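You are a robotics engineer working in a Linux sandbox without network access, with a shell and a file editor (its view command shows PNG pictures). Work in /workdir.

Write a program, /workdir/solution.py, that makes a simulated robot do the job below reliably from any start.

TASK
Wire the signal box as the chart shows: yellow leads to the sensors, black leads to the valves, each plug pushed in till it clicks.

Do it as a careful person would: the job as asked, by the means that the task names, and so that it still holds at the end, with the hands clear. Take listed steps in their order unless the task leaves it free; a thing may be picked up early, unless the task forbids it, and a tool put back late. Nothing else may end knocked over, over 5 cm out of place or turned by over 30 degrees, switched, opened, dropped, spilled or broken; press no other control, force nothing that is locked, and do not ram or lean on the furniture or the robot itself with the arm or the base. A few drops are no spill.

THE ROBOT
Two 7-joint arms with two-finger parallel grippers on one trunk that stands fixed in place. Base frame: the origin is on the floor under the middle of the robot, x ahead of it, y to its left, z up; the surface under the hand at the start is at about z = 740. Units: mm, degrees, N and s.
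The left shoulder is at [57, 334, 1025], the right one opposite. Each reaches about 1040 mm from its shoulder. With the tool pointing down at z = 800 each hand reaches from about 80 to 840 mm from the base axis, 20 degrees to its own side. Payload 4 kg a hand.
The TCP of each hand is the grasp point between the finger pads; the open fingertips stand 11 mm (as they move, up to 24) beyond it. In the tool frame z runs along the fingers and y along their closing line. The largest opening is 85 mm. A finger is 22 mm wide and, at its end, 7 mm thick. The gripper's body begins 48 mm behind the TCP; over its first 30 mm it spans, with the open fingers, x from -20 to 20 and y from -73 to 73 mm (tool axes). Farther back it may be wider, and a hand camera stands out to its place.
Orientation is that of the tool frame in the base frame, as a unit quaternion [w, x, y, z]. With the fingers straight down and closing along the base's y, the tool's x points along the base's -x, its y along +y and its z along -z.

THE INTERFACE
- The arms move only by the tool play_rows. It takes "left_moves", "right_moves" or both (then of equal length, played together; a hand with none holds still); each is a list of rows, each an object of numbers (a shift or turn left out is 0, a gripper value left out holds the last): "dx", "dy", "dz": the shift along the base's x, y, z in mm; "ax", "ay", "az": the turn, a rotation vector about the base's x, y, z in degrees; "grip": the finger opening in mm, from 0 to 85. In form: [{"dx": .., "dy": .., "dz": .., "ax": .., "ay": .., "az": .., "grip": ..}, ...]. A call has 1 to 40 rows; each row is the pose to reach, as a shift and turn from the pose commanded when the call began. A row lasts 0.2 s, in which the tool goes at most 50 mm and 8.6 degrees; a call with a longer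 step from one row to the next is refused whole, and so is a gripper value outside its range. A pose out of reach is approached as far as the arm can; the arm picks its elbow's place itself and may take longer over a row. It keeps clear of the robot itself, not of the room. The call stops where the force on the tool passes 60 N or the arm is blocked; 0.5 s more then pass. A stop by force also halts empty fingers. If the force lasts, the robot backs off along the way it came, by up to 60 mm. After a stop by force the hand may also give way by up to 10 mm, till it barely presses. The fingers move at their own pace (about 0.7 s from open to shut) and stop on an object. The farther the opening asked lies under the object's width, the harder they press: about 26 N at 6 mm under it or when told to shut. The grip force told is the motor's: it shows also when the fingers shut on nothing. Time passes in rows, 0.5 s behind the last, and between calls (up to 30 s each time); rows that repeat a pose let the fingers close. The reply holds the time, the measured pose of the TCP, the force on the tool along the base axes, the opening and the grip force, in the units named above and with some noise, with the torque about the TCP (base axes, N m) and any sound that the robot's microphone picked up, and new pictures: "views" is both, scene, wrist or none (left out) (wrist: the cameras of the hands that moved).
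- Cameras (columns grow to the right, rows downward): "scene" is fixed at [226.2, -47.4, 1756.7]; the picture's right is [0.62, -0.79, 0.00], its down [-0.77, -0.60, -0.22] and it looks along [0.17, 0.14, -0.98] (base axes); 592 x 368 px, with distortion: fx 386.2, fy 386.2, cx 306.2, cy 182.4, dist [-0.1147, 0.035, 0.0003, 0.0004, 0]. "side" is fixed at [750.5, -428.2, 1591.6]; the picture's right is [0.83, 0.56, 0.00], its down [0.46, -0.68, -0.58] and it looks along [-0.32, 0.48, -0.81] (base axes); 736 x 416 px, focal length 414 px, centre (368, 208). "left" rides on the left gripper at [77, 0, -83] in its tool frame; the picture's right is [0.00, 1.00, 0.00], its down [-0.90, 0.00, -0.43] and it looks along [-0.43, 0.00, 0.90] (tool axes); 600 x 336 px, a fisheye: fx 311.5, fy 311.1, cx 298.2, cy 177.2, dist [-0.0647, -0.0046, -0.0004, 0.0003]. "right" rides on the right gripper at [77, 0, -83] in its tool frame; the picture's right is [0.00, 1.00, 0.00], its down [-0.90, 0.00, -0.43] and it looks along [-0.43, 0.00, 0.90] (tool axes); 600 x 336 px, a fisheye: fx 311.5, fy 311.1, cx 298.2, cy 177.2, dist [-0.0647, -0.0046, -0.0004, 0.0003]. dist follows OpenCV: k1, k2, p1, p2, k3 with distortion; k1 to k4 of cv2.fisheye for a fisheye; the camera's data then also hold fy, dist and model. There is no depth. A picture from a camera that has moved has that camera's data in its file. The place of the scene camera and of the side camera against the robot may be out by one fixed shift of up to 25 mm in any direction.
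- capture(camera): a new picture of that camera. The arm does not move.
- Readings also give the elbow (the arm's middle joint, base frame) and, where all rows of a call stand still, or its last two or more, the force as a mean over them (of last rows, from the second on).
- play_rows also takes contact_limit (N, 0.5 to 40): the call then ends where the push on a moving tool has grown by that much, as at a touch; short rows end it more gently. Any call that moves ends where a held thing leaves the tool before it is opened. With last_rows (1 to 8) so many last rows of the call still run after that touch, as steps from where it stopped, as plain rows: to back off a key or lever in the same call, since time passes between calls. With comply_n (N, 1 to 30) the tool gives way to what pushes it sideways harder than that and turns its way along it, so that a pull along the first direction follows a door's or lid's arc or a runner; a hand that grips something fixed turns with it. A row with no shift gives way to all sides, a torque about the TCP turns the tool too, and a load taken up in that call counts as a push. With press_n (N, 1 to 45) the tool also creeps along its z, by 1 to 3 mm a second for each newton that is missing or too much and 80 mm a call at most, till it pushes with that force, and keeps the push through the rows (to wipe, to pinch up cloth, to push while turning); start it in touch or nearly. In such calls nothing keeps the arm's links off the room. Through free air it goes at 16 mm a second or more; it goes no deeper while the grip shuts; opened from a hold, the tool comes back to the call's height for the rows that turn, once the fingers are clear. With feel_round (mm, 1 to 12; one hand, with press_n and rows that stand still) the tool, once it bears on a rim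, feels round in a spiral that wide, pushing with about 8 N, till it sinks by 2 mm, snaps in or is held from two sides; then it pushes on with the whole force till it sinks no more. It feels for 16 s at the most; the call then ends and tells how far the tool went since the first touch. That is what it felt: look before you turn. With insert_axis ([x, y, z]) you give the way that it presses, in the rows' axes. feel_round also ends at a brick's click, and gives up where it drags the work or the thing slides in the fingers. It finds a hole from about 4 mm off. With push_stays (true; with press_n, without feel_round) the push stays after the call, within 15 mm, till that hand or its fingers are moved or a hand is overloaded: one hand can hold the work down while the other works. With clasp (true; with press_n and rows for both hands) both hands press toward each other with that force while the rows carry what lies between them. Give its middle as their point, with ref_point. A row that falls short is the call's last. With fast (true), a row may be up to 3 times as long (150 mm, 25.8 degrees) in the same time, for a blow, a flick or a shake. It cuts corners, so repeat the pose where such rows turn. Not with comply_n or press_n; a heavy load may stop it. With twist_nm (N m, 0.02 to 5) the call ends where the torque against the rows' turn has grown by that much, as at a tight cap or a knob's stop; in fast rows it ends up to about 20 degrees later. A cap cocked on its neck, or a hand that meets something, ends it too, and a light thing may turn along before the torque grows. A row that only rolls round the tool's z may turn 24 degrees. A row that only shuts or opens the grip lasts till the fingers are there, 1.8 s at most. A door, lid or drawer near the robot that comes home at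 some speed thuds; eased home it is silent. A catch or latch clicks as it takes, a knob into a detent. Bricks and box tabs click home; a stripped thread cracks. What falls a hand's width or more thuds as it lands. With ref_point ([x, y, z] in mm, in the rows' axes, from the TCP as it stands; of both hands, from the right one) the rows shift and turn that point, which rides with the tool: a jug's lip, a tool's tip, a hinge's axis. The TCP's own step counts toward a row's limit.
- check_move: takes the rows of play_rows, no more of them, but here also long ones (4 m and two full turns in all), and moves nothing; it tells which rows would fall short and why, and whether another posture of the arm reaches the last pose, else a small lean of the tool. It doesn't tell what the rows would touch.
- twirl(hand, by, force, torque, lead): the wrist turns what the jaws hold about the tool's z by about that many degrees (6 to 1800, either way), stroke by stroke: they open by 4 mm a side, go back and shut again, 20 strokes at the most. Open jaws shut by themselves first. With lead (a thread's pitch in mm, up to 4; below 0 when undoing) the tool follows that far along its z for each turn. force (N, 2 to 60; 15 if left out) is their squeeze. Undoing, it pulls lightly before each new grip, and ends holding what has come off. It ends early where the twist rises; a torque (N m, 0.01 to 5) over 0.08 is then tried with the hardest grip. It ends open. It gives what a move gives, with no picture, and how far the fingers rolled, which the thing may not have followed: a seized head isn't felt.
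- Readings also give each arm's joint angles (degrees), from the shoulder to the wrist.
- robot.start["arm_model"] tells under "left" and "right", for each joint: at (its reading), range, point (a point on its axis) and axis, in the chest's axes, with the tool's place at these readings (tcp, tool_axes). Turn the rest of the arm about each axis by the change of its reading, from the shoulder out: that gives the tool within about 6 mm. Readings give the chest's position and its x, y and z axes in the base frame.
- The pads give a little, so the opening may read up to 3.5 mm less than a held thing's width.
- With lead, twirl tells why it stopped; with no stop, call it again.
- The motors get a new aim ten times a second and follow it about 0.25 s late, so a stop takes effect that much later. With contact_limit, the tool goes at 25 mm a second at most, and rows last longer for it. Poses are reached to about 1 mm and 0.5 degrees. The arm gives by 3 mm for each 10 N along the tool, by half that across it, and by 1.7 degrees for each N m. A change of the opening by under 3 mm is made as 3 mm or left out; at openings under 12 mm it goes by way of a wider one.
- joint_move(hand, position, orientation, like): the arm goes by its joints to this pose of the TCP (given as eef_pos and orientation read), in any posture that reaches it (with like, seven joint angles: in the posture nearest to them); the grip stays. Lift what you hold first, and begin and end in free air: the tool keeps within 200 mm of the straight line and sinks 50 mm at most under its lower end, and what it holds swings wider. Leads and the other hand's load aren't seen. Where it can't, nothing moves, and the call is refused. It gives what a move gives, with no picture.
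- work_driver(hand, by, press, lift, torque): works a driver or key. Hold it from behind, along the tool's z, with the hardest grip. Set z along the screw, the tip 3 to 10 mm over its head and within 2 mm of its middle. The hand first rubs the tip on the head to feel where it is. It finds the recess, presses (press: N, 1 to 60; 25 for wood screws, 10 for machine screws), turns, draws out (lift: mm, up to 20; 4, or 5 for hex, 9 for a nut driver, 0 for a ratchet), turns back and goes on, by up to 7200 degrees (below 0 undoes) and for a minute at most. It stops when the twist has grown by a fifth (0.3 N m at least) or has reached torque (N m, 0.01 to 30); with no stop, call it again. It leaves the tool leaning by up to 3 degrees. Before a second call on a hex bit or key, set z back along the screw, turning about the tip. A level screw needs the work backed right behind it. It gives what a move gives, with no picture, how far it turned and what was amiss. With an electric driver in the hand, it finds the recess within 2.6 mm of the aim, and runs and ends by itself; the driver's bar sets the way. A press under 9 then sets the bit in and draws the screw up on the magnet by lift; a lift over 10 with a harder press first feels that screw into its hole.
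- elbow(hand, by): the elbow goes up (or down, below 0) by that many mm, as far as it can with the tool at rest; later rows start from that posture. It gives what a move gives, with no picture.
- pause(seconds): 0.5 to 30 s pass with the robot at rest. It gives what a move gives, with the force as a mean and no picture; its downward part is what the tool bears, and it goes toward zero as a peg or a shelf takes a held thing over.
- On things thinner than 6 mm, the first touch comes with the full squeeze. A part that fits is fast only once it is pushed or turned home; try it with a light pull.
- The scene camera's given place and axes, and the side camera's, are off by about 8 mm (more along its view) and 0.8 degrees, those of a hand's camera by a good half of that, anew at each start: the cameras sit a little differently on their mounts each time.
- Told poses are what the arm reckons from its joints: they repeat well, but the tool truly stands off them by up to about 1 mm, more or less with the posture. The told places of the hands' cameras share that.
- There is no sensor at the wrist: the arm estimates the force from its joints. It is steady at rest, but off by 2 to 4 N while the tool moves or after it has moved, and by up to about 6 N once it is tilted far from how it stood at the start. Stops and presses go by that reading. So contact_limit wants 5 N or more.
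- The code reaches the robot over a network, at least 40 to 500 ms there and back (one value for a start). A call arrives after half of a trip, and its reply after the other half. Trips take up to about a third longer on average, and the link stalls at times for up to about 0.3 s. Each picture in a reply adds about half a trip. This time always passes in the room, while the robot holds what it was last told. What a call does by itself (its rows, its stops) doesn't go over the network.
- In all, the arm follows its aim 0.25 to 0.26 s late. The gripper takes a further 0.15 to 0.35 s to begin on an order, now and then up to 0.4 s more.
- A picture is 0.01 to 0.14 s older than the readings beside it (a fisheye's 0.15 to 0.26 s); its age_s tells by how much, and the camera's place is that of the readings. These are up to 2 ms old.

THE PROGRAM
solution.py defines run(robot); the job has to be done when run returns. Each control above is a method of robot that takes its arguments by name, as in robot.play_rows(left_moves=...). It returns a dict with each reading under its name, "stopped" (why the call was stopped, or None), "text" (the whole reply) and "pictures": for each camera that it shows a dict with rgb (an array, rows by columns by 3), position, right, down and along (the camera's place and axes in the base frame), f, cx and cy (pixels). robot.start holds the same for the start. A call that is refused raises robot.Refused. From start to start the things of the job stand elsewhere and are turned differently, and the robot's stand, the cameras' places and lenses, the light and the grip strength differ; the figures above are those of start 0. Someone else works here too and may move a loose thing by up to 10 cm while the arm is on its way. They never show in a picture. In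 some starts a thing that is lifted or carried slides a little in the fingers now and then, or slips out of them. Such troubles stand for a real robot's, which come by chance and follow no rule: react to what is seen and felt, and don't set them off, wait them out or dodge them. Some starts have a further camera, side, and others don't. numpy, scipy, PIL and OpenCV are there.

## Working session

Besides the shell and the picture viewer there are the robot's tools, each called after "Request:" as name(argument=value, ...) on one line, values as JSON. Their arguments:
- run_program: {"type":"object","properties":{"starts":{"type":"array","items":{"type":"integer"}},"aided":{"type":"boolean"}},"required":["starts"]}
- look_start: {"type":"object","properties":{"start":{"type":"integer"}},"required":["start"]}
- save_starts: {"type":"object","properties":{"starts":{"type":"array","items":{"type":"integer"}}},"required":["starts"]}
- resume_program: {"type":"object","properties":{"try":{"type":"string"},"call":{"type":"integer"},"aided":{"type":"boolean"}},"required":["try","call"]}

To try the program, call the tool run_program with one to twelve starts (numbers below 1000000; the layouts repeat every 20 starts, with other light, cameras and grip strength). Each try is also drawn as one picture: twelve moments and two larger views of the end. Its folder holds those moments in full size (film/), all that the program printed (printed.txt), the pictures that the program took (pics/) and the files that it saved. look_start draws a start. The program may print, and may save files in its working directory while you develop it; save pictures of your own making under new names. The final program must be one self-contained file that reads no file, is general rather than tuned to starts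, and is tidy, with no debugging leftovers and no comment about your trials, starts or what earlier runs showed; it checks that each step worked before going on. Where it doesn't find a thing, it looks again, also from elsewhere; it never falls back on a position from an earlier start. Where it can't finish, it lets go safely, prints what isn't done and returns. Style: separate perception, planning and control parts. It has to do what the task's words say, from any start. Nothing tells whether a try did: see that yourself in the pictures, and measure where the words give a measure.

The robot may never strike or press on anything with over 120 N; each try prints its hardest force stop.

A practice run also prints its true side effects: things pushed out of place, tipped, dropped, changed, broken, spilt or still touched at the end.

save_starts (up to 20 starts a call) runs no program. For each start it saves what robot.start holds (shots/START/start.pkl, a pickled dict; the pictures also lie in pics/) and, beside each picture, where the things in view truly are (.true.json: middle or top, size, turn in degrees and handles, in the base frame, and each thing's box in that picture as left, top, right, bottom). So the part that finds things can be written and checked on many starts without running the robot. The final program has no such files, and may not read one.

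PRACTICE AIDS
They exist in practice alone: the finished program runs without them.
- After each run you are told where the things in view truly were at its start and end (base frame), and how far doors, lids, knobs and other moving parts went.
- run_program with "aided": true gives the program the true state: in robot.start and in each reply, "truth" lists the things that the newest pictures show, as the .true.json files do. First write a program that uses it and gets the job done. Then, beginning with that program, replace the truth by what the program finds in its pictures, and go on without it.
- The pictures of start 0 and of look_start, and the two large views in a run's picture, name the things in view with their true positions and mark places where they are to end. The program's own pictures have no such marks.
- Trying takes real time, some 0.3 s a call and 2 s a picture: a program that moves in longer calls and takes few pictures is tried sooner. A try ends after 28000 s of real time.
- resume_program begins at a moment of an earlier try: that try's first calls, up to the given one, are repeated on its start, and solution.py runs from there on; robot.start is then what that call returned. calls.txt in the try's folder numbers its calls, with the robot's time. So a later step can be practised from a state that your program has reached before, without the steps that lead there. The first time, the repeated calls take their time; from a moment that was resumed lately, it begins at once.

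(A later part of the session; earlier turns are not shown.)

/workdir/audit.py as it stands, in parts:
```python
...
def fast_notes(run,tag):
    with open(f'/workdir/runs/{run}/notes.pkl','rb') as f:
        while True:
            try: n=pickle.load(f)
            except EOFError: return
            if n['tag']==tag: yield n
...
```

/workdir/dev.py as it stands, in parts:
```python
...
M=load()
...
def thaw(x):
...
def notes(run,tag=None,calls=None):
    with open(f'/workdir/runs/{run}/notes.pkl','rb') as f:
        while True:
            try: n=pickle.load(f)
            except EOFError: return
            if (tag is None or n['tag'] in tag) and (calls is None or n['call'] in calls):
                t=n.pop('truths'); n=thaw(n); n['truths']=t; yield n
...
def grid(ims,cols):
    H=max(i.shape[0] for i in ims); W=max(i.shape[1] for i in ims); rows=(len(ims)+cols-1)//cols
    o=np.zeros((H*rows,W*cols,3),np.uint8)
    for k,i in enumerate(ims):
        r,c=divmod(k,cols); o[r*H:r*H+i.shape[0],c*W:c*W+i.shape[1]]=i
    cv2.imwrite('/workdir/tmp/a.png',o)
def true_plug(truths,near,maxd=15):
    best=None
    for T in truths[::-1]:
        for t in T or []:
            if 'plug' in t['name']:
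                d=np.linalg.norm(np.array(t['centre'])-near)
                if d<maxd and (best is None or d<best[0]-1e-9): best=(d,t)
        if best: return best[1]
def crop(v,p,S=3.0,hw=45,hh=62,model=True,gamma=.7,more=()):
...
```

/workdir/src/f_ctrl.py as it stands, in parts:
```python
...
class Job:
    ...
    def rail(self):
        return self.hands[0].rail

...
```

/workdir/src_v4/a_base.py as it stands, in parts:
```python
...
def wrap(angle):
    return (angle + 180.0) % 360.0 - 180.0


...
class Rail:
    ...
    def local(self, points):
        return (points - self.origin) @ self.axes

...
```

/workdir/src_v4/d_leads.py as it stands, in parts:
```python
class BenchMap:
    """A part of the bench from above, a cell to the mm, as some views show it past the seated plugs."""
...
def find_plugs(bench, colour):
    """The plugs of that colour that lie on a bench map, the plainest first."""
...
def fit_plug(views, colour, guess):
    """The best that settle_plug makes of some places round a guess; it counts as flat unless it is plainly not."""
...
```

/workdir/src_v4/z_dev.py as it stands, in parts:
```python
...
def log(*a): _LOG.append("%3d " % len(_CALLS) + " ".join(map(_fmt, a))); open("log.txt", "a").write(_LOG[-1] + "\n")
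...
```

```bash
cd /workdir; grep -h -e TROUBLE -e HEARD -e stopped -e AGAIN -e STRAIGHT runs/016_*/log.txt | cut -c5- | sort | uniq -c | sort -rn | head -20; echo; cat runs/016_start37/log.txt | grep -v -e " down " -e " width " -e " plan " | cut -c1-150
```

```text
      6 TROUBLE the plug is not where it was seen
      6 TROUBLE something is under the fingers
      5 TROUBLE the fingers do not shut on the right thing
      3 TROUBLE the plug cannot be pulled anywhere
      2 stopped stopped in row 28 (left hand): the force on the tool changed by as much as was asked; the commanded pose now lies on the row's line, as far along as the tool got
      1 stopped stopped in row 9 (right hand): the force on the tool changed by as much as was asked; the commanded pose now lies on the row's line, as far along as the tool got
      1 stopped stopped in row 8 (left hand): the force on the tool changed by as much as was asked; the commanded pose now lies on the row's line, as far along as the tool got
      1 stopped stopped in row 7 (right hand): the held thing left the tool; the commanded pose is now the measured one
      1 stopped stopped in row 6 (right hand): the force on the tool changed by as much as was asked; the commanded pose now lies on the row's line, as far along as the tool got
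      1 stopped stopped in row 5 (left hand): the force on the tool changed by as much as was asked; the commanded pose now lies on the row's line, as far along as the tool got
      1 stopped stopped in row 13 (left hand): the force on the tool changed by as much as was asked; the commanded pose now lies on the row's line, as far along as the tool got
      1 stopped stopped in row 12 (left hand): the force on the tool changed by as much as was asked; the commanded pose now lies on the row's line, as far along as the tool got
      1 TROUBLE the right hand does not get where it is sent
      1 TROUBLE the plug has left the fingers
      1 TROUBLE the plug does not click
      1 STRAIGHTEN left [125.9 -39.4 75.6 85.0 39.2 103.0 136.0]
      1 HEARD pop, pop
      1 HEARD pop

  0 rail 0.72
 10 left 65 [680.4 -11.0 781.1] -0.13
 20 right 63 [680.8 -10.5 782.1] 0.00
 21 [(0, 5), (1, 7), (2, 4), (3, 6), (9, 11), (10, 12), (8, 13)] 0.37
 25 survey 8 [] [9.6, 7.8, 7.2, 7.2, 9.5, 7.6, 7.1]
 26 STEP yellow [-151.0 151.0] -24.13 to 6 left 0.67
 29 grasp 0.00 21.00 -1.00 2.00 from [-0.0 0.0] score 0.85 6.55 -0.00
 39 push 0 offset [6.3 0.4 2.5] short -0.39 force [-10.7 2.3 -0.4] 0 snap
 43 SEATED 6
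 47 survey 8 [] [11.0, 8.0, 7.9, 7.1, 9.5, 8.0, 6.8]
 48 STEP yellow [-104.0 198.0] 77.87 to 3 left 0.00
 51 grasp 0.00 21.00 -1.00 0.00 from [-0.0 0.0] score 0.76 6.52 -0.00
 61 push 0 offset [3.8 0.5 3.0] short 0.80 force [-10.1 2.2 -0.5] 0 snap
 65 SEATED 3
 69 survey 8 [] [7.7, 7.6, 7.4, 12.1, 8.8, 8.2]
 70 STEP yellow [-58.0 121.0] -0.13 to 2 left 0.00
 73 grasp 0.00 21.00 -1.00 0.00 from [-0.0 0.0] score 0.87 6.71 -0.00
 83 push 0 offset [4.8 0.2 2.9] short 0.20 force [-9.9 0.4 -0.4] 0 snap
 87 SEATED 2
 91 survey 8 [] [8.1, 8.0, 7.5, 9.2, 7.9, 6.9]
 92 STEP yellow [-16.0 55.0] -18.13 to 4 left 6.15
 95 grasp 9.15 13.00 -1.00 18.00 from [-30.4 8.1] score 0.81 6.70 -0.00
 95 BLOCKED there is no room for the fingers
100 TUG left 4.11 2.95 [-38.3 0.3] [-54.4 67.4] to [-88.6 103.8]
112 survey 8 [] [9.4, 7.7, 7.5, 11.7, 8.0, 7.2]
113 STEP yellow [-16.0 96.0] -0.13 to 4 left 1.37
116 grasp 0.40 21.00 -4.50 4.00 from [0.0 0.0] score 0.85 7.31 0.00
126 push 0 offset [3.9 0.4 2.8] short 0.72 force [-10.9 0.9 0.8] 0 snap
130 SEATED 4
134 survey 8 [] [7.9, 7.4, 9.1, 7.3, 7.1]
135 STEP yellow [-67.0 296.0] 17.87 to 5 left 0.33
138 grasp 0.00 21.00 -1.00 2.00 from [-0.0 0.0] score 0.86 6.74 -0.00
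148 push 0 offset [5.4 0.4 3.3] short 0.33 force [-10.1 1.0 -0.1] 0 snap
152 SEATED 5
156 survey 8 [] [7.9, 6.4, 9.6, 8.5, 6.9]
157 STEP yellow [-74.0 329.0] 47.87 to 0 left 0.00
160 grasp 0.00 21.00 -1.00 0.00 from [-0.0 0.0] score 0.83 6.58 -0.00
169 push 0 offset [2.5 0.1 2.1] short 0.96 force [-8.5 -0.2 0.4] 0 snap
173 SEATED 0
177 survey 8 [] [7.7, 9.5, 7.9, 7.7]
178 STEP black [-119.0 -137.0] 17.87 to 12 right 0.00
181 grasp 0.00 21.00 -1.00 0.00 from [-0.0 0.0] score 0.80 6.45 -0.00
191 push 0 offset [5.6 0.0 2.2] short -1.02 force [-10.3 -1.6 0.2] 0 snap
195 SEATED 12
199 survey 8 [] [7.9, 9.5, 8.0, 6.7]
200 STEP black [-104.0 -68.0] 35.87 to 10 right 0.03
203 grasp 3.29 13.00 -1.00 0.00 from [-30.6 -0.7] score 0.76 6.49 -0.00
208 combed [0.3 0.3 0.2] [-0.7 1.5 1.3]
214 push 0 offset [3.3 -0.2 1.8] short 1.71 force [-10.3 -1.1 -0.8] 0 snap
218 SEATED 10
222 survey 8 [] [8.0, 9.2, 7.8]
223 STEP yellow [-50.0 12.0] 5.87 to 1 left 0.34
226 grasp 0.12 21.00 -1.00 8.00 from [-0.0 0.0] score 0.83 7.35 -0.00
236 push 0 offset [3.8 -0.1 3.7] short 0.76 force [-12.7 0.1 1.2] 0 snap
240 SEATED 1
244 survey 8 [] [7.3, 9.6, 8.2]
245 STEP yellow [-13.0 -27.0] -60.13 to 7 right 40.00
245 BLOCKED no hand can bring the plug to its socket from there
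251 TUG left 15.85 10.83 [-148.3 -17.0] [-109.6 86.9] to [-208.9 39.6]
254 stopped stopped in row 28 (left hand): the force on the tool changed by as much as was asked; the commanded pose now lies on the row's line, as fa
257 TROUBLE something is under the fingers
261 survey 8 [] [7.1, 9.8, 8.0]
261 AFTER FAILURE yellow [-13.0 -26.0] -60.13 to 7
267 TUG right 12.27 8.12 [-135.8 -16.2] [-96.0 81.8] to [-165.1 52.8]
273 TROUBLE something is under the fingers
277 survey 8 [] [7.2, 8.2, 7.8]
278 STEP black [-124.0 -201.0] -12.13 to 9 right 0.23
281 grasp 0.00 21.00 -1.00 2.00 from [-0.0 0.0] score 0.82 6.70 -0.00
291 push 0 offset [7.2 -0.3 3.0] short -1.07 force [-10.8 -1.8 -0.6] 0 snap
295 SEATED 9
297 survey 4 [] [7.2, 7.6, 6.2]
298 STEP black [-125.0 -251.0] -18.13 to 11 right 0.00
301 grasp 5.77 17.00 -8.00 -4.00 from [-0.0 -8.0] score 0.74 6.39 -0.00
313 push 0 offset [8.9 -0.0 4.3] short -2.40 force [-11.6 0.6 -4.6] 1 snap
317 SEATED 11
319 survey 4 [] [7.4, 8.0]
320 STEP yellow [-13.0 -25.0] -66.13 to 7 right 40.00
320 BLOCKED no hand can bring the plug to its socket from there
326 TUG left 14.77 9.36 [-136.5 -19.8] [-100.1 85.8] to [-169.6 54.7]
332 TROUBLE something is under the fingers
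334 survey 4 [] [7.0, 7.4]
334 AFTER FAILURE yellow [-12.0 -24.0] -66.13 to 7
340 TUG left 18.56 12.74 [-122.0 -13.4] [-87.2 77.7] to [-158.0 48.8]
346 TROUBLE something is under the fingers
348 survey 4 [] [6.9, 7.7]
349 STEP yellow [-13.0 -23.0] -60.13 to 7 right 40.00
349 BLOCKED no hand can bring the plug to its socket from there
354 TUG right 16.07 11.90 [-152.2 -29.0] [-111.0 94.0] to [-179.1 62.4]
361 TROUBLE the fingers do not shut on the right thing
363 survey 4 [] [7.3, 8.0]
364 STEP yellow [-27.0 6.0] -54.13 to 7 right 40.00
364 BLOCKED no hand can bring the plug to its socket from there
370 TUG left 12.52 7.26 [-163.6 -56.2] [-165.7 109.8] to [-252.3 42.0]
375 HEARD pop, pop
380 gaps {0: 1, 5: 0, 1: 1, 2: None, 4: None, 3: 1, 6: 0, 9: 0, 11: 0, 10: 0, 12: 0}
382 survey 4 [] [10.4, 6.0, 7.4]
383 STEP yellow [-43.0 18.0] -42.13 to 7 left 0.89
386 grasp 7.93 13.00 -1.00 8.00 from [-30.4 -14.8] score 0.80 6.50 -0.00
391 stopped stopped in row 5 (left hand): the force on the tool changed by as much as was asked; the commanded pose now lies on the row's line, as far
391 combed [-20.8 19.1 -0.3] [-4.6 -0.6 2.3]
395 TROUBLE the fingers do not shut on the right thing
397 survey 4 [] [10.2, 6.4, 8.1]
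397 AFTER FAILURE yellow [-40.0 25.0] -42.13 to 7
403 TUG left 7.52 4.73 [-49.9 -0.3] [-80.1 63.7] to [-155.5 60.5]
413 survey 4 [] [10.5, 6.9, 7.9]
414 STEP yellow [-110.0 30.0] -30.13 to 7 right 0.79
417 grasp 0.00 21.00 -1.00 4.00 from [-0.0 0.0] score 0.86 6.67 -0.00
427 push 0 offset [8.3 -0.7 1.2] short -0.87 force [-12.4 -2.3 1.8] 0 snap
431 SEATED 7
433 survey 4 [] [10.5, 8.0]
434 STEP black [-79.0 -262.0] -0.13 to 8 right 0.50
437 grasp 3.25 21.00 -1.00 2.00 from [-0.0 -15.0] score 0.83 6.58 -0.00
448 push 0 offset [7.8 -0.4 2.9] short -1.31 force [-13.3 -3.6 1.1] 0 snap
452 SEATED 8
454 survey 4 [] [10.5, 7.3]
455 STEP black [-57.0 -286.0] -36.13 to 13 right 0.00
458 grasp 3.00 21.00 -1.00 6.00 from [-0.0 0.0] score 0.81 6.48 -0.00
468 push 0 offset [6.5 0.0 3.0] short -1.19 force [-10.1 -0.6 0.0] 0 snap
472 SEATED 13
474 survey 4 [] [10.3]
475 STEP yellow [-53.0 200.0] 35.87 to 2 left 0.00
478 grasp 7.40 13.00 -1.00 10.50 from [-32.6 14.5] score 0.74 9.08 -10.50
478 BLOCKED there is no room for the fingers
483 TROUBLE the plug cannot be pulled anywhere
485 survey 4 [] [9.8]
486 STEP yellow [-106.0 121.0] 29.87 to 4 left 0.08
489 grasp 6.84 13.00 -1.00 2.00 from [-79.3 -1.6] score 0.57 6.57 -0.00
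494 combed [-0.1 -0.5 0.1] [-0.2 0.1 -1.3]
498 TROUBLE the fingers do not shut on the right thing
500 survey 4 [] [11.1]
501 STEP yellow [-63.0 218.0] 53.87 to 2 left 0.00
504 grasp 0.00 21.00 -1.00 11.69 from [-3.8 0.0] score 0.82 10.33 -13.69
514 push 0 offset [5.8 0.2 2.0] short -0.58 force [-11.0 0.9 -1.0] 0 snap
518 SEATED 2
520 survey 4 [] [10.9]
521 STEP yellow [-82.0 124.0] -6.13 to 4 left 0.08
524 TROUBLE the plug is not where it was seen
526 survey 4 [] [10.6]
526 AFTER FAILURE yellow [-82.0 124.0] -6.13 to 4
532 TUG left 5.15 3.58 [30.5 0.0] [-54.5 119.9] to [-24.7 123.1]
546 survey 12 [] [12.9]
547 STEP yellow [-55.0 122.0] -6.13 to 4 left 0.08
550 grasp 0.72 21.00 -1.00 -2.00 from [-0.0 0.0] score 0.88 6.93 -0.00
560 push 0 offset [5.3 0.2 2.7] short -0.43 force [-9.9 0.7 -1.2] 0 snap
564 SEATED 4
566 gaps {0: 0, 5: -1, 1: 0, 7: -1, 2: 0, 4: 0, 3: 1, 6: 1, 9: -1, 11: 0, 10: 1, 12: 0, 8: -1, 13: -1}
```

```bash
cd /workdir && cat runs/016_start44/log.txt | grep -v -e " down " -e " width " -e " plan " | cut -c1-140
```

```text
  0 rail 0.58
 10 left 67 [731.0 -60.1 781.8] 0.06
 20 right 55 [732.2 -61.8 783.1] -0.23
 21 [(0, 5), (1, 7), (2, 4), (3, 6), (9, 11), (10, 12), (8, 13)] 0.47
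 25 survey 8 [] [7.5, 7.8, 7.8, 7.1, 10.1, 6.8, 6.6]
 26 STEP yellow [-96.0 200.0] 30.06 to 5 left 1.97
 29 grasp 0.00 21.00 -1.00 8.00 from [-0.0 0.0] score 0.85 6.61 -0.00
 39 push 0 offset [6.8 0.4 2.9] short -1.04 force [-10.3 0.8 0.0] 0 snap
 43 SEATED 5
 47 survey 8 [] [8.3, 8.3, 7.5, 7.5, 9.0, 6.6, 6.8]
 48 STEP yellow [-113.0 259.0] 48.06 to 0 left 0.36
 51 grasp 0.00 21.00 -1.00 2.00 from [-0.0 0.0] score 0.84 6.44 -0.00
 61 push 0 offset [6.7 0.4 3.1] short -1.02 force [-12.0 1.0 1.7] 0 snap
 65 SEATED 0
 69 survey 8 [] [9.2, 7.8, 7.2, 9.1, 6.5, 6.9]
 70 STEP yellow [-73.0 45.0] 18.06 to 1 left 1.26
 73 grasp 0.05 21.00 -1.00 6.00 from [-0.0 0.0] score 0.85 6.51 -0.00
 83 push 0 offset [6.8 0.5 3.5] short -1.24 force [-8.0 2.7 0.4] 0 snap
 87 SEATED 1
 91 survey 8 [] [7.4, 7.0, 6.5, 9.3, 6.6, 6.7]
 92 STEP yellow [-32.0 24.0] -41.94 to 7 right 4.72
 95 grasp 1.89 17.00 -4.50 10.00 from [-0.0 0.0] score 0.86 9.77 -0.00
104 push 0 offset [2.3 -0.3 1.2] short 8.80 force [-16.7 -3.1 -0.2] 0 
107 stopped stopped in row 7 (right hand): the held thing left the tool; the commanded pose is now the measured one
110 TROUBLE the plug has left the fingers
112 gaps {0: -1, 5: 0, 1: -1, 7: None}
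116 survey 8 [] [7.5, 6.7, 7.3, 8.2, 7.0, 6.9]
117 STEP yellow [-15.0 39.0] -47.94 to 7 right 40.00
117 BLOCKED no hand can bring the plug to its socket from there
123 TUG left 15.58 10.39 [-62.7 -1.1] [-65.4 81.3] to [-156.8 17.5]
129 TROUBLE something is under the fingers
133 survey 8 [] [8.0, 7.4, 6.3, 9.4, 6.5, 6.9]
133 AFTER FAILURE yellow [-15.0 41.0] -41.94 to 7
139 TUG left 20.57 14.03 [-111.0 -3.4] [-100.2 109.3] to [-190.0 45.8]
151 survey 8 [] [11.9, 9.9, 7.6, 9.1, 6.8, 7.1]
152 STEP yellow [-39.0 143.0] -11.94 to 2 left 0.71
155 grasp 0.01 21.00 -1.00 6.00 from [-0.0 0.0] score 0.88 6.35 -0.00
165 push 0 offset [5.9 0.6 2.9] short -0.80 force [-8.6 2.6 -1.1] 0 snap
169 SEATED 2
173 survey 8 [] [7.4, 9.1, 7.7, 9.2, 6.6, 7.1]
174 STEP yellow [-124.0 52.0] -23.94 to 4 left 1.33
177 grasp 8.68 13.00 -1.00 4.00 from [-37.4 1.2] score 0.52 5.30 -0.00
177 BLOCKED there is no room for the fingers
182 TUG left 9.55 2.44 [30.5 -0.0] [-98.1 39.2] to [-55.8 65.8]
194 survey 8 [] [6.2, 7.8, 7.2, 7.9, 6.7, 6.9]
195 STEP yellow [-78.0 67.0] -23.94 to 4 left 1.38
198 grasp 0.01 21.00 -1.00 6.01 from [-0.0 0.0] score 0.86 6.58 -0.01
214 push 0 offset [10.4 1.5 1.6] short -2.01 force [-13.4 3.1 3.8] 4 snap
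218 SEATED 4
222 survey 8 [] [7.6, 7.5, 8.5, 6.9, 6.5]
223 STEP yellow [-128.0 77.0] -35.94 to 7 right 1.40
226 grasp 0.01 21.00 -1.00 6.00 from [-0.0 0.0] score 0.89 6.64 -0.00
236 push 0 offset [5.9 -0.5 2.7] short -0.69 force [-10.7 -0.4 -0.1] 0 snap
240 SEATED 7
244 survey 8 [] [7.8, 9.6, 6.7, 6.8]
245 STEP black [-71.0 -96.0] 42.06 to 12 right 0.34
248 grasp 0.00 21.00 -1.00 2.00 from [-0.0 0.0] score 0.82 8.02 -0.00
257 push 0 offset [3.2 0.0 2.0] short 0.16 force [-9.5 0.7 0.6] 0 snap
261 SEATED 12
267 survey 12 ['black'] [8.0, 14.3, 5.8]
268 STEP black [-103.0 -45.0] 48.06 to 10 right 0.62
271 TROUBLE the plug is not where it was seen
277 survey 12 ['black'] [7.3, 14.8, 5.5]
277 AFTER FAILURE black [-103.0 -45.0] 48.06 to 10
283 TUG right 1.28 0.23 [-35.4 -0.5] [-127.2 -70.6] to [-146.9 -93.3]
297 survey 12 ['black'] [7.5, 13.4, 7.3]
298 STEP black [-113.0 -58.0] 48.06 to 10 right 0.62
301 grasp 0.00 21.00 -1.00 4.00 from [-0.0 0.0] score 0.80 6.41 -0.00
311 push 0 offset [4.4 -0.1 2.3] short -0.28 force [-10.1 1.2 -1.8] 0 snap
315 SEATED 10
319 survey 8 [] [7.4, 13.2, 14.1]
320 STEP yellow [-94.0 318.0] -29.94 to 6 left 2.70
323 grasp 3.65 21.00 -4.50 8.00 from [-0.0 15.0] score 0.83 6.26 -0.00
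333 push 0 offset [6.6 1.1 2.8] short -0.95 force [-8.0 3.1 0.3] 0 snap
337 SEATED 6
341 survey 8 [] [5.8, 8.4, 9.2]
342 STEP yellow [-45.0 349.0] 42.06 to 3 left 0.86
345 grasp 7.60 13.00 -1.00 2.00 from [-30.5 21.5] score 0.79 6.35 -0.00
345 BLOCKED there is no room for the fingers
350 TROUBLE the plug cannot be pulled anywhere
354 survey 8 [] [5.7, 9.2, 8.0]
354 AFTER FAILURE yellow [-45.0 349.0] 42.06 to 3
360 TROUBLE the plug cannot be pulled anywhere
364 survey 8 [] [5.5, 10.3, 8.4]
365 STEP yellow [-45.0 349.0] 42.06 to 3 left 0.86
368 grasp 7.54 13.00 -1.00 2.00 from [-30.5 21.7] score 0.81 6.56 -0.00
373 stopped stopped in row 8 (left hand): the force on the tool changed by as much as was asked; the commanded pose now lies on the row's li
373 combed [-15.6 -15.5 2.1] [-2.3 -1.7 2.4]
377 TROUBLE the fingers do not shut on the right thing
381 survey 8 [] [6.3, 8.4, 9.2]
382 STEP black [-129.0 -244.0] -11.94 to 9 right 0.79
385 TROUBLE the plug is not where it was seen
389 survey 8 [] [6.1, 8.6, 8.5]
389 AFTER FAILURE yellow [-40.0 343.0] 60.06 to 3
395 TUG left 14.32 11.58 [-35.5 -0.4] [-61.2 311.9] to [-134.4 295.5]
401 TROUBLE something is under the fingers
405 survey 8 [] [6.5, 9.6, 9.0]
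405 AFTER FAILURE black [-129.0 -244.0] -11.94 to 9
411 TUG right 6.59 2.00 [-38.5 -2.3] [-167.1 -237.5] to [-173.0 -187.8]
417 HEARD pop
420 TROUBLE the right hand does not get where it is sent
422 gaps {0: 1, 5: 1, 1: 0, 7: -1, 2: 0, 4: 0, 6: -1, 10: 0, 12: None}
426 survey 8 [] [6.6, 6.8, 7.9, 7.1]
427 STEP black [-46.0 -262.0] -35.94 to 12 right 0.34
430 grasp 0.00 21.00 -1.00 2.00 from [-0.0 0.0] score 0.81 6.39 -0.00
440 push 0 offset [5.4 0.6 2.8] short -1.09 force [-11.5 0.7 -0.8] 0 snap
444 SEATED 12
448 survey 8 [] [6.9, 7.4, 7.2]
449 STEP black [-155.0 -280.0] -47.94 to 9 right 0.79
452 grasp 6.03 17.00 2.00 4.00 from [-0.0 -8.0] score 0.80 6.40 -0.00
462 push 0 offset [5.7 -0.1 2.5] short -1.03 force [-11.1 -0.2 -0.4] 0 snap
466 SEATED 9
470 survey 8 [] [6.5, 11.7, 5.8]
471 STEP black [-179.0 -310.0] -59.94 to 11 right 0.49
474 grasp 0.00 21.00 -1.00 2.00 from [0.0 0.0] score 0.87 6.56 0.00
484 push 0 offset [5.5 -0.0 2.8] short -0.73 force [-11.5 0.1 -0.6] 0 snap
488 SEATED 11
490 survey 4 [] [6.6, 7.8]
491 STEP yellow [-44.0 341.0] 54.06 to 3 left 2.06
494 grasp 9.65 9.00 -1.00 10.00 from [-43.9 8.1] score 0.71 6.42 -0.00
494 BLOCKED there is no room for the fingers
499 TUG left 8.62 6.12 [-35.2 -0.0] [-66.6 309.1] to [-115.9 300.3]
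509 survey 4 [] [5.8, 9.5]
510 STEP yellow [-95.0 324.0] 60.06 to 3 left 0.86
513 grasp 0.00 21.00 -1.00 4.00 from [-0.0 0.0] score 0.82 6.41 -0.00
523 push 0 offset [6.9 0.7 2.9] short -0.91 force [-10.6 2.5 -2.0] 0 snap
527 SEATED 3
529 survey 4 [] [9.4]
530 STEP black [-125.0 -242.0] -29.94 to 8 right 1.00
533 TROUBLE the plug is not where it was seen
535 survey 4 [] [8.6]
536 STEP black [-131.0 -261.0] -59.94 to 13 right 0.35
539 grasp 9.75 9.00 -1.00 0.00 from [-72.8 11.1] score 0.73 8.14 -0.00
539 BLOCKED there is no room for the fingers
544 TUG right 2.28 1.50 [30.5 -0.0] [-115.2 -289.0] to [-98.2 -313.7]
554 survey 4 [] [9.0]
555 STEP black [-117.0 -286.0] -59.94 to 13 right 0.35
558 grasp 0.00 21.00 -1.00 2.00 from [-0.0 0.0] score 0.85 7.01 -0.00
570 push 0 offset [6.2 0.4 5.6] short -1.60 force [-11.8 1.5 -1.9] 1 snap
574 SEATED 13
576 survey 4 [] [10.3]
577 STEP black [-130.0 -275.0] -29.94 to 8 right 1.00
580 grasp 2.02 17.00 -1.00 4.00 from [-0.0 0.0] score 0.84 6.54 -0.00
590 push 0 offset [6.2 -0.0 2.1] short -1.01 force [-10.1 -0.0 0.0] 0 snap
594 SEATED 8
596 gaps {0: 1, 5: 2, 1: -1, 7: 0, 2: 0, 4: 0, 3: 0, 6: -1, 9: -1, 11: -1, 10: 0, 12: 0, 8: -1, 13: -1}
```

```bash
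cd /workdir && python - <<'EOF'
import glob,re,numpy as np
rows=[]
for f in sorted(glob.glob('runs/016_*/log.txt')):
    g=None
    for l in open(f):
        w=l.split()
        if len(w)>1 and w[1]=='grasp': g=w
        if len(w)>1 and w[1]=='push':
            m=re.match(r'\s*(\d+) push (\S+) offset \[(.*?)\] short (\S+) force \[(.*?)\] (\d)(.*)',l)
            rows.append((f[14:16],int(m[1]),float(m[2]),[float(x) for x in m[3].split()],float(m[4]),[float(x) for x in m[5].split()],int(m[6]),m[7].strip(),g[3:6]))
print(len(rows),'entries',[ (e,sum(r[2]==e for r in rows)) for e in(0,2.5,-2.5,5,-5)],'wiggles',np.bincount([r[6] for r in rows]))
for r in rows:
    if r[2] or r[6] or 'snap' not in r[7] or float(r[8][1])==-8: print(r)
F=np.array([r[5] for r in rows]); print(np.percentile(F,[0,10,50,90,100],axis=0).T)
EOF
grep -H -e TROUBLE runs/016_start{39,41,43,53}/log.txt
```

```text
173 entries [(0, 173), (2.5, 0), (-2.5, 0), (5, 0), (-5, 0)] wiggles [153  17   2   0   1]
('37', 313, 0.0, [8.9, -0.0, 4.3], -2.4, [-11.6, 0.6, -4.6], 1, 'snap', ['17.00', '-8.00', '-4.00'])
('38', 61, 0.0, [6.7, 0.1, 2.6], -1.25, [-10.3, -0.4, -0.8], 0, 'snap', ['21.00', '-8.00', '8.00'])
('38', 106, 0.0, [6.4, -1.0, 4.5], -0.9, [-9.9, -2.6, -2.0], 1, 'snap', ['21.00', '-1.00', '2.00'])
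('38', 239, 0.0, [6.1, 0.3, 3.8], -1.04, [-9.5, 0.1, -0.2], 0, 'snap', ['17.00', '-8.00', '6.00'])
('39', 99, 0.0, [5.1, 0.4, 2.8], -1.08, [-9.9, 0.8, -0.6], 0, 'snap', ['21.00', '-8.00', '8.00'])
('39', 121, 0.0, [7.4, -1.3, 5.0], -1.84, [-9.5, -3.2, -0.8], 1, 'snap', ['21.00', '-1.00', '6.00'])
('39', 163, 0.0, [7.4, -1.6, 4.2], -1.34, [-10.0, -2.4, -2.9], 1, 'snap', ['21.00', '-1.00', '6.00'])
('39', 183, 0.0, [5.3, -0.9, 3.0], -1.01, [-7.8, -2.8, 0.1], 0, 'snap', ['21.00', '-8.00', '6.00'])
('39', 385, 0.0, [5.4, -0.3, 3.1], -0.7, [-8.4, -0.7, 0.4], 0, 'snap', ['21.00', '-8.00', '6.00'])
('40', 107, 0.0, [6.8, -0.5, 3.5], -1.22, [-11.5, -1.8, -0.9], 1, 'snap', ['21.00', '-8.00', '4.00'])
('40', 131, 0.0, [7.7, 0.3, 4.8], -1.43, [-11.3, -0.4, -2.9], 1, 'snap', ['21.00', '-1.00', '0.00'])
('40', 155, 0.0, [8.9, -0.9, 4.9], -1.1, [-12.0, -2.5, -1.0], 1, 'snap', ['17.00', '-8.00', '12.00'])
('40', 243, 0.0, [7.0, -0.2, 2.2], -1.26, [-10.0, -0.4, -1.4], 0, 'snap', ['21.00', '-8.00', '10.00'])
('40', 267, 0.0, [7.9, -0.1, 4.1], -1.21, [-12.4, -0.3, -3.1], 1, 'snap', ['21.00', '-1.00', '-0.00'])
('41', 319, 0.0, [7.8, -1.3, 4.7], -0.68, [-12.7, -2.4, -3.5], 1, 'snap', ['21.00', '-1.00', '8.00'])
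('43', 41, 0.0, [7.2, -1.0, 4.3], -1.79, [-12.0, -1.5, -2.1], 1, 'snap', ['21.00', '-1.00', '4.00'])
('43', 63, 0.0, [4.5, -0.2, 1.7], -1.41, [-11.7, -0.5, 2.5], 2, 'snap', ['21.00', '-1.00', '2.00'])
('43', 411, 0.0, [7.9, 1.4, 2.0], -0.99, [-12.5, 3.3, 1.0], 2, 'snap', ['21.00', '-4.50', '10.00'])
('44', 104, 0.0, [2.3, -0.3, 1.2], 8.8, [-16.7, -3.1, -0.2], 0, '', ['17.00', '-4.50', '10.00'])
('44', 214, 0.0, [10.4, 1.5, 1.6], -2.01, [-13.4, 3.1, 3.8], 4, 'snap', ['21.00', '-1.00', '6.01'])
('44', 570, 0.0, [6.2, 0.4, 5.6], -1.6, [-11.8, 1.5, -1.9], 1, 'snap', ['21.00', '-1.00', '2.00'])
('46', 107, 0.0, [7.4, 0.4, 4.4], -1.47, [-10.1, 1.5, -0.7], 1, 'snap', ['21.00', '-4.50', '6.00'])
('47', 105, 0.0, [6.1, 0.4, 3.1], -0.89, [-10.8, 0.6, -0.8], 0, 'snap', ['17.00', '-8.00', '4.00'])
('47', 271, 0.0, [6.6, 0.1, 3.0], -0.71, [-10.6, 1.3, 0.9], 0, 'snap', ['17.00', '-8.00', '10.00'])
('47', 352, 0.0, [6.4, 0.1, 3.7], -1.22, [-10.8, 0.6, -0.7], 1, 'snap', ['13.00', '-1.00', '16.00'])
('49', 105, 0.0, [6.6, -0.0, 3.4], -1.02, [-10.8, -0.1, 2.1], 0, 'snap', ['21.00', '-8.00', '6.00'])
('49', 150, 0.0, [7.8, -0.4, 4.2], -1.55, [-13.4, -1.6, -1.7], 1, 'snap', ['21.00', '-8.00', '20.00'])
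('49', 263, 0.0, [6.5, -0.4, 3.7], -1.03, [-9.9, -0.3, -2.6], 1, 'snap', ['21.00', '-1.00', '2.00'])
('49', 307, 0.0, [7.2, -0.0, 4.3], -0.96, [-10.8, 0.0, -2.6], 1, 'snap', ['21.00', '-1.00', '8.00'])
('53', 60, 0.0, [5.1, 0.4, 3.4], -0.94, [-11.1, 0.5, -0.2], 1, 'snap', ['21.00', '-1.00', '0.00'])
('53', 100, 0.0, [7.2, 0.5, 3.2], -1.46, [-6.8, 1.3, 0.2], 0, 'snap', ['21.00', '-8.00', '10.00'])
('53', 358, 0.0, [18.0, -0.7, 0.8], -8.66, [-3.9, -3.8, 0.2], 0, '', ['13.00', '-1.00', '2.00'])
[[-16.7  -12.   -10.3   -8.9   -3.9 ]
 [ -5.6   -2.48   0.     1.98   4.7 ]
 [ -4.6   -1.9   -0.5    1.     3.8 ]]
runs/016_start39/log.txt:232 TROUBLE the plug is not where it was seen
runs/016_start41/log.txt:215 TROUBLE the fingers do not shut on the right thing
runs/016_start43/log.txt: 73 TROUBLE the plug is not where it was seen
runs/016_start53/log.txt:365 TROUBLE the plug does not click
```

```bash
cd /workdir && cat t18.py | head -30; cat cv.py | head -40; awk '$1>=340 && $1<=392' runs/016_start53/log.txt | cut -c1-150; python t18.py 016_start53:345-366 | cut -c1-170;  python t18.py 016_start44:96-110 | cut -c1-170
```

```text
from dev import *
def inhand(x,h):
    p=np.array(x[h+'_eef_pos']); R=qR(x[h+'_orientation']); best=None
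    for t in x.get('truth') or []:
        if 'plug' in t['name']:
            q=(np.array(t['centre'])-p)@R; d=np.linalg.norm(q-[-3,0,19])
            if best is None or d<best[0]: best=(d,q,t)
    return best and best[0]<30 and (np.round(best[1]).astype(int).tolist(),best[2].get('tilt'),best[2].get('turn'),best[2]['centre'])
if __name__=='__main__':
  for a in sys.argv[1:]:
    r,cs=a.split(':'); c0,c1=map(int,cs.split('-')); C=calls(r); print('==',r)
    print(''.join(l[:130].rstrip()+'\n' for l in open(f'runs/{r}/log.txt') if c0-8<=int(l[:3])<=c1),end='')
    for k in range(c0,c1):
        x=C[k]; h='left' if 'left_moves' in x['args'] else 'right'
        print(k+1,h[0],np.round(x[h+'_eef_pos']).astype(int),'w',x[h+'_width'],np.round(x[h+'_wrist_force']).astype(int),inhand(x,h),x.get('heard') or '')
from dev import *
# cv.py run:call,call ...  close views and clutter maps, with what the planner now makes of them
import collections,time
M.log=lambda *a:None
def show(n,r):
    st=pickle.load(open('shots/%d/start.pkl'%(int(r.split('start')[1])%20),'rb')); RR=[M.Reach(st,h) for h in M.HANDS]
    V=n['views']; tug=n['tag']=='tug'; p=n['plug'] if tug else (n['seen'] or n['guess']); rail=V[0].rail
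    R=RR[n.get('hand','right')=='right']; t0=time.time()
    about=n["lead"][10] if tug else p.centre
    b=M.BenchMap(V,n['seated'],about,210 if tug else 110)
    if not tug: p=M.find_again(b,n['colour'],n['guess']) or p
    cable,tint=M.follow_cable(b,n['colour'],n['lead'],p)
    C=M.Clutter(b,p,cable); W=120 if tug else 75; S=132/W
    yaw=M.bearing(n['lead'][6]-n['lead'][20]) if tug else p.yaw; ref=M.Plug(about,yaw)
    A,L=np.meshgrid(np.arange(W,-W,-1/S),np.arange(W,-W,-1/S),indexing='ij'); P=ref.point(A,L)
    out=[(255*(v.sample(v.rgb,P)/255)**.7)[...,::-1].astype(np.uint8).copy() for v in V[:3:2]]
    px=lambda Q:((W-((Q-about)@ref.axes)[...,1::-1])*S).round().astype(np.int32)
    if tug:
        G=list(M.pulling_grips(R,rail,C,p,cable,tint)); cost,pull=M.choose_pull(R,RR,rail,C,G,p,n.get('socket',11)); g=pull and pull[1]
        marks=[(g.way[0],g.opening),(g.pose,g.opening),(pull[2],g.opening)] if pull else []
        txt='%.1f g%.1f'%(cost,g.cost) if g else 'none'
    else:
        g=M.choose_grasp(R,rail,C,p,cable,tint,n['socket']); txt='%.1f p%d sc%.2f'%(g.cost,g.hold.pitch if g.hold else 99,p.score)
        marks=[(g.way[0],g.opening),(g.way[-1],g.opening),(g.pose,g.opening if g.pose is g.way[-1] else M.COMB_OPENING)] if g.hold else []
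    for hang in (True,False):
        h=C.heights(P,hang); im=cv2.applyColorMap((h*6).clip(0,255).astype(np.uint8),cv2.COLORMAP_JET); im[h<.5]=255
        for q in px(cable)[::3]: cv2.circle(im,tuple(q.tolist()),1,(0,0,0),-1)
        for s in(1,-1):
            cv2.polylines(im,[px(p.point(np.array(M.PLUG_SHAPE[0]),s*np.array(M.PLUG_SHAPE[1])))],False,(0,0,0))
            for (m,o),col in zip(marks,((0,160,0),(255,0,255),(0,0,255))): k=o/2; cv2.polylines(im,[px(m.place(np.c_[[-11,11,11,-11.],s*np.array([k,k,k+7.5,k+7.5]),[24]*4]))],True,col)
        cv2.putText(im,r.split('start')[1]+':%d'%n['call'] if hang else txt,(3,15),0,.5,(0,0,0),1); out.append(im)
    print(r,n['call'],n['tag'],txt,'%.1fs'%(time.time()-t0))
    return out
if __name__=='__main__':
    ims=[]
    for a in sys.argv[1:]:
        r,cs=a.split(':'); cs=range(*map(int,cs.split('-'))) if '-' in cs else [int(c) for c in cs.split(',')]
        for n in notes(r,['close','tug'],cs): ims+=show(n,r)
    grid(ims,8 if len(ims)>16 else 4)
340 survey 4 [] [7.4]
340 plan 4.00
341 STEP black [-65.0 -251.0] -36.02 to 8 right 1.45
344 grasp 4.63 13.00 -1.00 2.00 from [-65.6 0.9] score 0.79 6.94 0.00
347 down [-0.4 -0.1 0.0] [0.5 1.2 1.0] 12.80
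349 combed [-0.3 0.3 0.1] [-1.9 0.0 0.6]
350 width 12.80 [30.6]
358 push 0 offset [18.0 -0.7 0.8] short -8.66 force [-3.9 -3.8 0.2] 0 
362 stopped stopped in row 6 (right hand): the force on the tool changed by as much as was asked; the commanded pose now lies on the row's line, as fa
365 TROUBLE the plug does not click
367 gaps {0: 0, 5: 0, 1: 0, 7: 0, 2: 0, 4: 1, 3: 0, 6: 0, 9: 0, 11: 0, 10: 0, 12: 0, 8: None}
371 survey 8 [] [13.2]
371 plan 2.61
372 STEP black [-67.0 -291.0] 17.98 to 8 right 1.45
375 grasp 0.00 21.00 -1.00 6.00 from [0.0 0.0] score 0.82 7.06 0.00
378 down [0.4 0.2 -0.3] [-0.8 1.2 2.1] 20.30
379 width 12.80 [29.7]
385 push 0 offset [6.9 -0.7 3.0] short -0.69 force [-9.1 -1.5 0.2] 0 snap
389 SEATED 8
391 survey 4 [] [8.7]
391 plan 0.00
392 STEP black [-148.0 -285.0] -78.02 to 13 right 0.00
== 016_start53
340 survey 4 [] [7.4]
340 plan 4.00
341 STEP black [-65.0 -251.0] -36.02 to 8 right 1.45
344 grasp 4.63 13.00 -1.00 2.00 from [-65.6 0.9] score 0.79 6.94 0.00
347 down [-0.4 -0.1 0.0] [0.5 1.2 1.0] 12.80
349 combed [-0.3 0.3 0.1] [-1.9 0.0 0.6]
350 width 12.80 [30.6]
358 push 0 offset [18.0 -0.7 0.8] short -8.66 force [-3.9 -3.8 0.2] 0
362 stopped stopped in row 6 (right hand): the force on the tool changed by as much as was asked; the commanded pose now lies on t
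365 TROUBLE the plug does not click
346 r [ 564 -116  820] w 12.8 [1 1 2] False 
347 r [ 564 -117  765] w 12.8 [0 1 1] False 
348 r [ 564 -117  765] w 25.9 [1 1 1] False 
349 r [ 614 -160  766] w 25.9 [-2  0  1] False 
350 r [ 614 -160  766] w 12.8 [-2  0  1] False 
351 r [ 556 -111  784] w 12.8 [ 1  1 -1] False 
352 r [636  50 800] w 12.8 [-3  1  2] False 
353 r [636  49 800] w 12.8 [-6  2  2] False 
354 r [639  51 795] w 12.8 [-19   1  -1] False 
355 r [658  46 801] w 12.8 [-7  0  1] False 
356 r [661  47 799] w 12.8 [-13  -2   0] False 
357 r [666  48 797] w 12.8 [-15   0  -3] False 
358 r [670  48 797] w 12.8 [-23  -2  -1] False 
359 r [645  44 802] w 12.8 [1 0 1] False 
360 r [ 610 -195  794] w 12.8 [-1  0  2] False 
361 r [ 605 -192  792] w 12.8 [0 0 2] False 
362 r [ 606 -194  785] w 12.8 [1 0 4] False 
363 r [ 605 -192  783] w 21.6 [1 1 1] False 
364 r [ 606 -192  800] w 21.6 [0 0 0] False 
365 r [ 605 -192  863] w 33.7 [ 0  0 -1] False 
366 l [665 379 852] w 85.1 [ 0  2 -1] False 
== 016_start44
 91 survey 8 [] [7.4, 7.0, 6.5, 9.3, 6.6, 6.7]
 91 plan 21.66
 92 STEP yellow [-32.0 24.0] -41.94 to 7 right 4.72
 95 grasp 1.89 17.00 -4.50 10.00 from [-0.0 0.0] score 0.86 9.77 -0.00
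 98 down [0.8 0.1 0.5] [0.1 -0.9 0.9] 17.30
 99 width 12.80 [26.9]
104 push 0 offset [2.3 -0.3 1.2] short 8.80 force [-16.7 -3.1 -0.2] 0
107 stopped stopped in row 7 (right hand): the held thing left the tool; the commanded pose is now the measured one
110 TROUBLE the plug has left the fingers
97 r [691 -32 824] w 17.3 [0 0 1] False 
98 r [690 -31 771] w 17.3 [ 0 -1  1] ([-5, 1, 25], 90, None, [698.0, -37.0, 747.0]) 
99 r [690 -31 771] w 12.8 [ 0 -1  1] ([-6, 1, 26], 90, None, [698.0, -38.0, 746.0]) 
100 r [683 -24 789] w 12.8 [ 1 -2 -2] ([-5, 0, 26], 90, None, [690.0, -31.0, 764.0]) 
101 r [686 -64 803] w 12.8 [-2 -1  1] ([-6, 1, 26], 90, None, [696.0, -60.0, 779.0]) 
102 r [694 -64 803] w 12.8 [-3 -1  0] ([-5, 1, 25], 91, None, [704.0, -61.0, 779.0]) 
103 r [698 -63 801] w 12.8 [-11  -3  -1] ([-5, 0, 25], 93, None, [707.0, -60.0, 778.0]) 
104 r [698 -62 801] w 12.8 [-20  -4   0] ([-5, 1, 25], 94, None, [707.0, -59.0, 777.0]) 
105 r [687 -64 804] w 12.1 [ 2  1 -1] ([-5, 1, 26], 95, None, [697.0, -61.0, 780.0]) 
106 r [694 -64 805] w 12.1 [-1  1 -1] ([-5, 1, 25], 95, None, [704.0, -61.0, 781.0]) 
107 r [704 -64 806] w 0.0 [ 0  0 -1] False 
108 r [704 -64 806] w 22.0 [ 0  0 -1] False 
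109 r [704 -64 822] w 22.0 [-2  0 -2] False 
110 r [704 -63 866] w 34.0 [ 0 -2  0] False 
```

```bash
cd /workdir && cat > t31.py <<'EOF'
from dev import *
from audit import fast_notes
import os
E=[]
for r in sorted(os.listdir('runs')):
    if r[:3] not in sys.argv[1:]: continue
    for n in fast_notes(r,'close'):
        p=thaw(n['seen']); rail=thaw(n['views'][0]['rail']); g=thaw(n['guess'])
        t=true_plug(n['truths'],(p or g).centre,15)
        if p is None:
            print('NONE',r[4:],n['call'],n['colour'],rail.local(g.centre)[:2].round(),t and (((np.array(t['centre'])-g.centre)@g.axes).round(),t.get('tilt'),t['centre'][2])); continue
        z=p.centre[2]-rail.bench
        if t:
            e=(np.array(t['centre'])-p.centre)@p.axes; e[2]=t['centre'][2]-740+.3-z; E.append(e)
            if abs(z-6.5)>1.3 or abs(e[0]-2.5)>3 or abs(e[2])>1.5: print(r[4:],n['call'],n['colour'][0],rail.local(p.centre)[:2].round(),'z %.1f pitch %.0f score %.2f'%(z,p.pitch,p.score),'true z',t['centre'][2],t.get('tilt'),'err',e.round(1))
        elif abs(z-6.5)>1.3: print(r[4:],n['call'],n['colour'][0],rail.local(p.centre)[:2].round(),'z %.1f pitch %.0f score %.2f'%(z,p.pitch,p.score))
print(len(E),np.percentile(E,[1,10,50,90,99],axis=0).T.round(1))
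EOF
python t31.py 015 016
```

```text
start22 95 y [-18.  88.] z 8.4 pitch -0 score 0.83 true z 746.0 90 err [ 3.   0.4 -2.1]
start22 184 y [-54. 113.] z 9.5 pitch 13 score 0.83 true z 749.0 102 err [ 4.  -0.6 -0.2]
start24 255 b [-174. -281.] z 8.9 pitch -7 score 0.66
start24 294 y [-37. 105.] z 8.1 pitch -0 score 0.75 true z 747.0 90 err [ 2.7 -0.7 -0.8]
start24 373 y [-72.  80.] z 8.6 pitch 18 score 0.84 true z 750.0 105 err [ 3.  -0.6  1.7]
start24 415 y [-100.  322.] z 7.9 pitch -0 score 0.85 true z 746.0 90 err [ 3.1 -0.4 -1.6]
start25 223 y [-17. -36.] z 11.3 pitch -17 score 0.84 true z 750.0 73 err [ 2.5 -0.5 -1. ]
start25 244 y [-101.  -60.] z 15.2 pitch 5 score 0.82 true z 756.0 98 err [3.6 1.2 1.1]
start25 364 y [-64. 292.] z 9.6 pitch -15 score 0.83 true z 749.0 78 err [ 3.1 -0.1 -0.3]
NONE start26 95 yellow [-16. 104.] (array([ 2., -2., -1.]), 90, 746.0)
start26 169 y [-50. 324.] z 8.2 pitch -0 score 0.81 true z 747.0 90 err [ 3.9  0.4 -0.9]
start27 94 y [-138.   96.] z 8.2 pitch -0 score 0.82 true z 746.0 90 err [ 4.4  1.3 -1.9]
start27 166 y [-122.  160.] z 9.8 pitch 14 score 0.87 true z 750.0 104 err [4.1 0.4 0.5]
start27 188 y [-48.  23.] z 8.1 pitch -0 score 0.89 true z 746.0 90 err [ 4.8  0.6 -1.8]
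start27 255 b [-89. -30.] z 8.0 pitch 0 score 0.79 true z 747.0 90 err [ 3.4 -1.4 -0.7]
start27 409 y [-50. 318.] z 8.7 pitch 13 score 0.85 true z 750.0 105 err [4.3 0.6 1.6]
start27 470 y [-18. 117.] z 8.0 pitch 0 score 0.66 true z 746.0 90 err [ 4.9  1.  -1.7]
start27 584 y [-58. 148.] z 21.6 pitch 42 score 0.86 true z 763.0 131 err [3.6 0.9 1.7]
start27 603 y [-60. 123.] z 9.5 pitch 17 score 0.87 true z 749.0 104 err [ 3.7  1.  -0.2]
start30 306 y [-29. 215.] z 8.3 pitch 11 score 0.82 true z 748.0 99 err [ 2.5 -0.2  0. ]
start30 326 y [-33. 314.] z 5.2 pitch -0 score 0.81 true z 747.0 90 err [ 3.  -0.6  2.1]
start32 140 b [ -17. -215.] z 8.3 pitch 5 score 0.65
start32 187 b [-141. -321.] z 7.8 pitch -0 score 0.80
NONE start33 159 black [-128. -229.] None
start33 244 b [-74.  61.] z 8.8 pitch -7 score 0.78 true z 748.0 83 err [ 2.3  0.1 -0.5]
start34 134 y [-25.  76.] z 7.9 pitch -0 score 0.85 true z 747.0 90 err [ 3.6 -0.6 -0.6]
start37 478 y [-54. 201.] z 9.1 pitch -10 score 0.74 true z 749.0 79 err [3.4 0.1 0.2]
start37 504 y [-64. 219.] z 10.3 pitch -14 score 0.82 true z 749.0 78 err [ 3.7 -0.2 -1. ]
NONE start37 524 yellow [-82. 124.] (array([2., 0., 1.]), 90, 747.0)
start38 162 b [ -82. -239.] z 8.5 pitch -7 score 0.82
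NONE start39 232 yellow [-147.   15.] (array([ 3., -1.,  1.]), 90, 747.0)
start39 356 b [ -18. -111.] z 9.7 pitch 10 score 0.45 true z 746.0 90 err [ 2.4 -0.8 -3.4]
start40 233 b [-31. -71.] z 5.2 pitch -0 score 0.80 true z 747.0 90 err [1.8 0.1 2.1]
start40 344 y [-126.  209.] z 5.5 pitch -0 score 0.69 true z 747.0 90 err [ 2.6 -0.6  1.8]
start41 206 b [-22. -92.] z 8.6 pitch -0 score 0.72
NONE start43 73 yellow [-94. 115.] (array([ 1., -1., -0.]), 90, 746.0)
start44 95 y [-37.  25.] z 9.8 pitch -0 score 0.86 true z 747.0 90 err [ 1.9  1.9 -2.5]
start44 198 y [-81.  68.] z 6.6 pitch -0 score 0.86 true z 748.0 86 err [ 2.6 -0.7  1.7]
start44 248 b [-72. -96.] z 8.0 pitch -0 score 0.82 true z 746.0 90 err [ 2.4  0.4 -1.7]
NONE start44 271 black [-104.  -44.] (array([ 2., -1.,  1.]), 90, 747.0)
NONE start44 385 black [-129. -243.] None
NONE start44 533 black [-125. -241.] None
start44 539 b [-133. -264.] z 8.1 pitch -0 score 0.73
start53 130 b [ -88. -234.] z 7.8 pitch -0 score 0.88
start53 228 y [-59. 141.] z 5.7 pitch -0 score 0.75 true z 747.0 90 err [ 3.2 -0.2  1.6]
284 [[ 1.8  2.3  3.   3.9  4.6]
 [-1.6 -1.  -0.2  0.9  1.4]
 [-1.9 -0.4  0.6  0.9  1.7]]
```

```bash
cd /workdir && cat > t32.py <<'EOF'
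from dev import *
ims=[]
for a in sys.argv[1:]:
    r,c=a.split(':'); n=next(notes(r,['close'],[int(c)])); g=n['guess']; V=n['views']
    b=M.BenchMap(V,n['seated'],g.centre,110)
    near=[(round(float(p.score),2),round(float(np.linalg.norm((p.centre-g.centre)[:2])),1),round(float(M.wrap(p.yaw-g.yaw)))) for p in M.find_plugs(b,n['colour'])][:4]
    f,roll=M.fit_plug(V,n['colour'],g); t=true_plug(n['truths'],g.centre,15)
    print(a,near,'score %.2f roll %.2f z %.1f pitch %.0f'%(f.score,roll,f.centre[2]-V[0].rail.bench,f.pitch),[t2 and t2['centre'] for t2 in [true_plug([T],g.centre,15) for T in n['truths']]])
    ims+=[crop(v,f,S=2.2) for v in V]
grid(ims,6)
EOF
python t32.py 015_start26:95 016_start37:524 016_start39:232 016_start43:73 016_start44:271 016_start44:385 016_start44:533 016_start44:95
```

```text
015_start26:95 [(1.4, 100.1, 24), (1.26, 2.0, 0), (1.24, 133.1, 6)] score 0.88 roll 0.83 z 6.5 pitch -0 [[717.0, 142.0, 746.0], [717.0, 142.0, 746.0], [717.0, 142.0, 746.0], [717.0, 142.0, 746.0]]
016_start37:524 [(1.53, 2.2, 0), (0.89, 93.0, 174), (0.82, 94.1, -132)] score 0.73 roll 0.72 z 5.4 pitch -0 [[601.0, 113.0, 747.0], [601.0, 113.0, 747.0], [601.0, 113.0, 747.0], [601.0, 113.0, 747.0]]
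016_start39:232 [(1.47, 1.8, 0)] score 0.83 roll 0.68 z 10.1 pitch -0 [[585.0, 53.0, 747.0], [585.0, 53.0, 747.0], [585.0, 53.0, 747.0], [585.0, 53.0, 747.0]]
016_start43:73 [(1.72, 102.3, -6), (1.7, 62.8, -18), (1.69, 50.4, 0), (1.69, 1.0, 0)] score 0.91 roll 0.97 z 4.4 pitch -0 [[638.0, 55.0, 746.0], [638.0, 55.0, 746.0], [638.0, 55.0, 746.0], [638.0, 55.0, 746.0]]
016_start44:271 [(1.55, 1.3, 0)] score 0.84 roll 1.57 z 3.2 pitch 0 [[630.0, -104.0, 747.0], [630.0, -104.0, 747.0], [630.0, -104.0, 747.0], [630.0, -104.0, 747.0]]
016_start44:385 [(1.63, 81.9, -18), (1.5, 45.3, -12), (1.31, 21.2, 12), (1.17, 3.0, -6)] score 0.35 roll 0.02 z 4.2 pitch -0 [None, None, None, None]
016_start44:533 [(1.34, 23.8, -24), (1.22, 3.2, 0), (1.03, 74.9, -174), (0.87, 45.2, 168)] score 0.40 roll 0.05 z 6.5 pitch -0 [None, None, None, None]
016_start44:95 [(1.6, 69.0, 36), (1.48, 2.3, 0)] score 0.87 roll 0.62 z 10.1 pitch -0 [[698.0, -37.0, 747.0], [698.0, -37.0, 747.0], [698.0, -37.0, 747.0], [698.0, -37.0, 747.0]]
```

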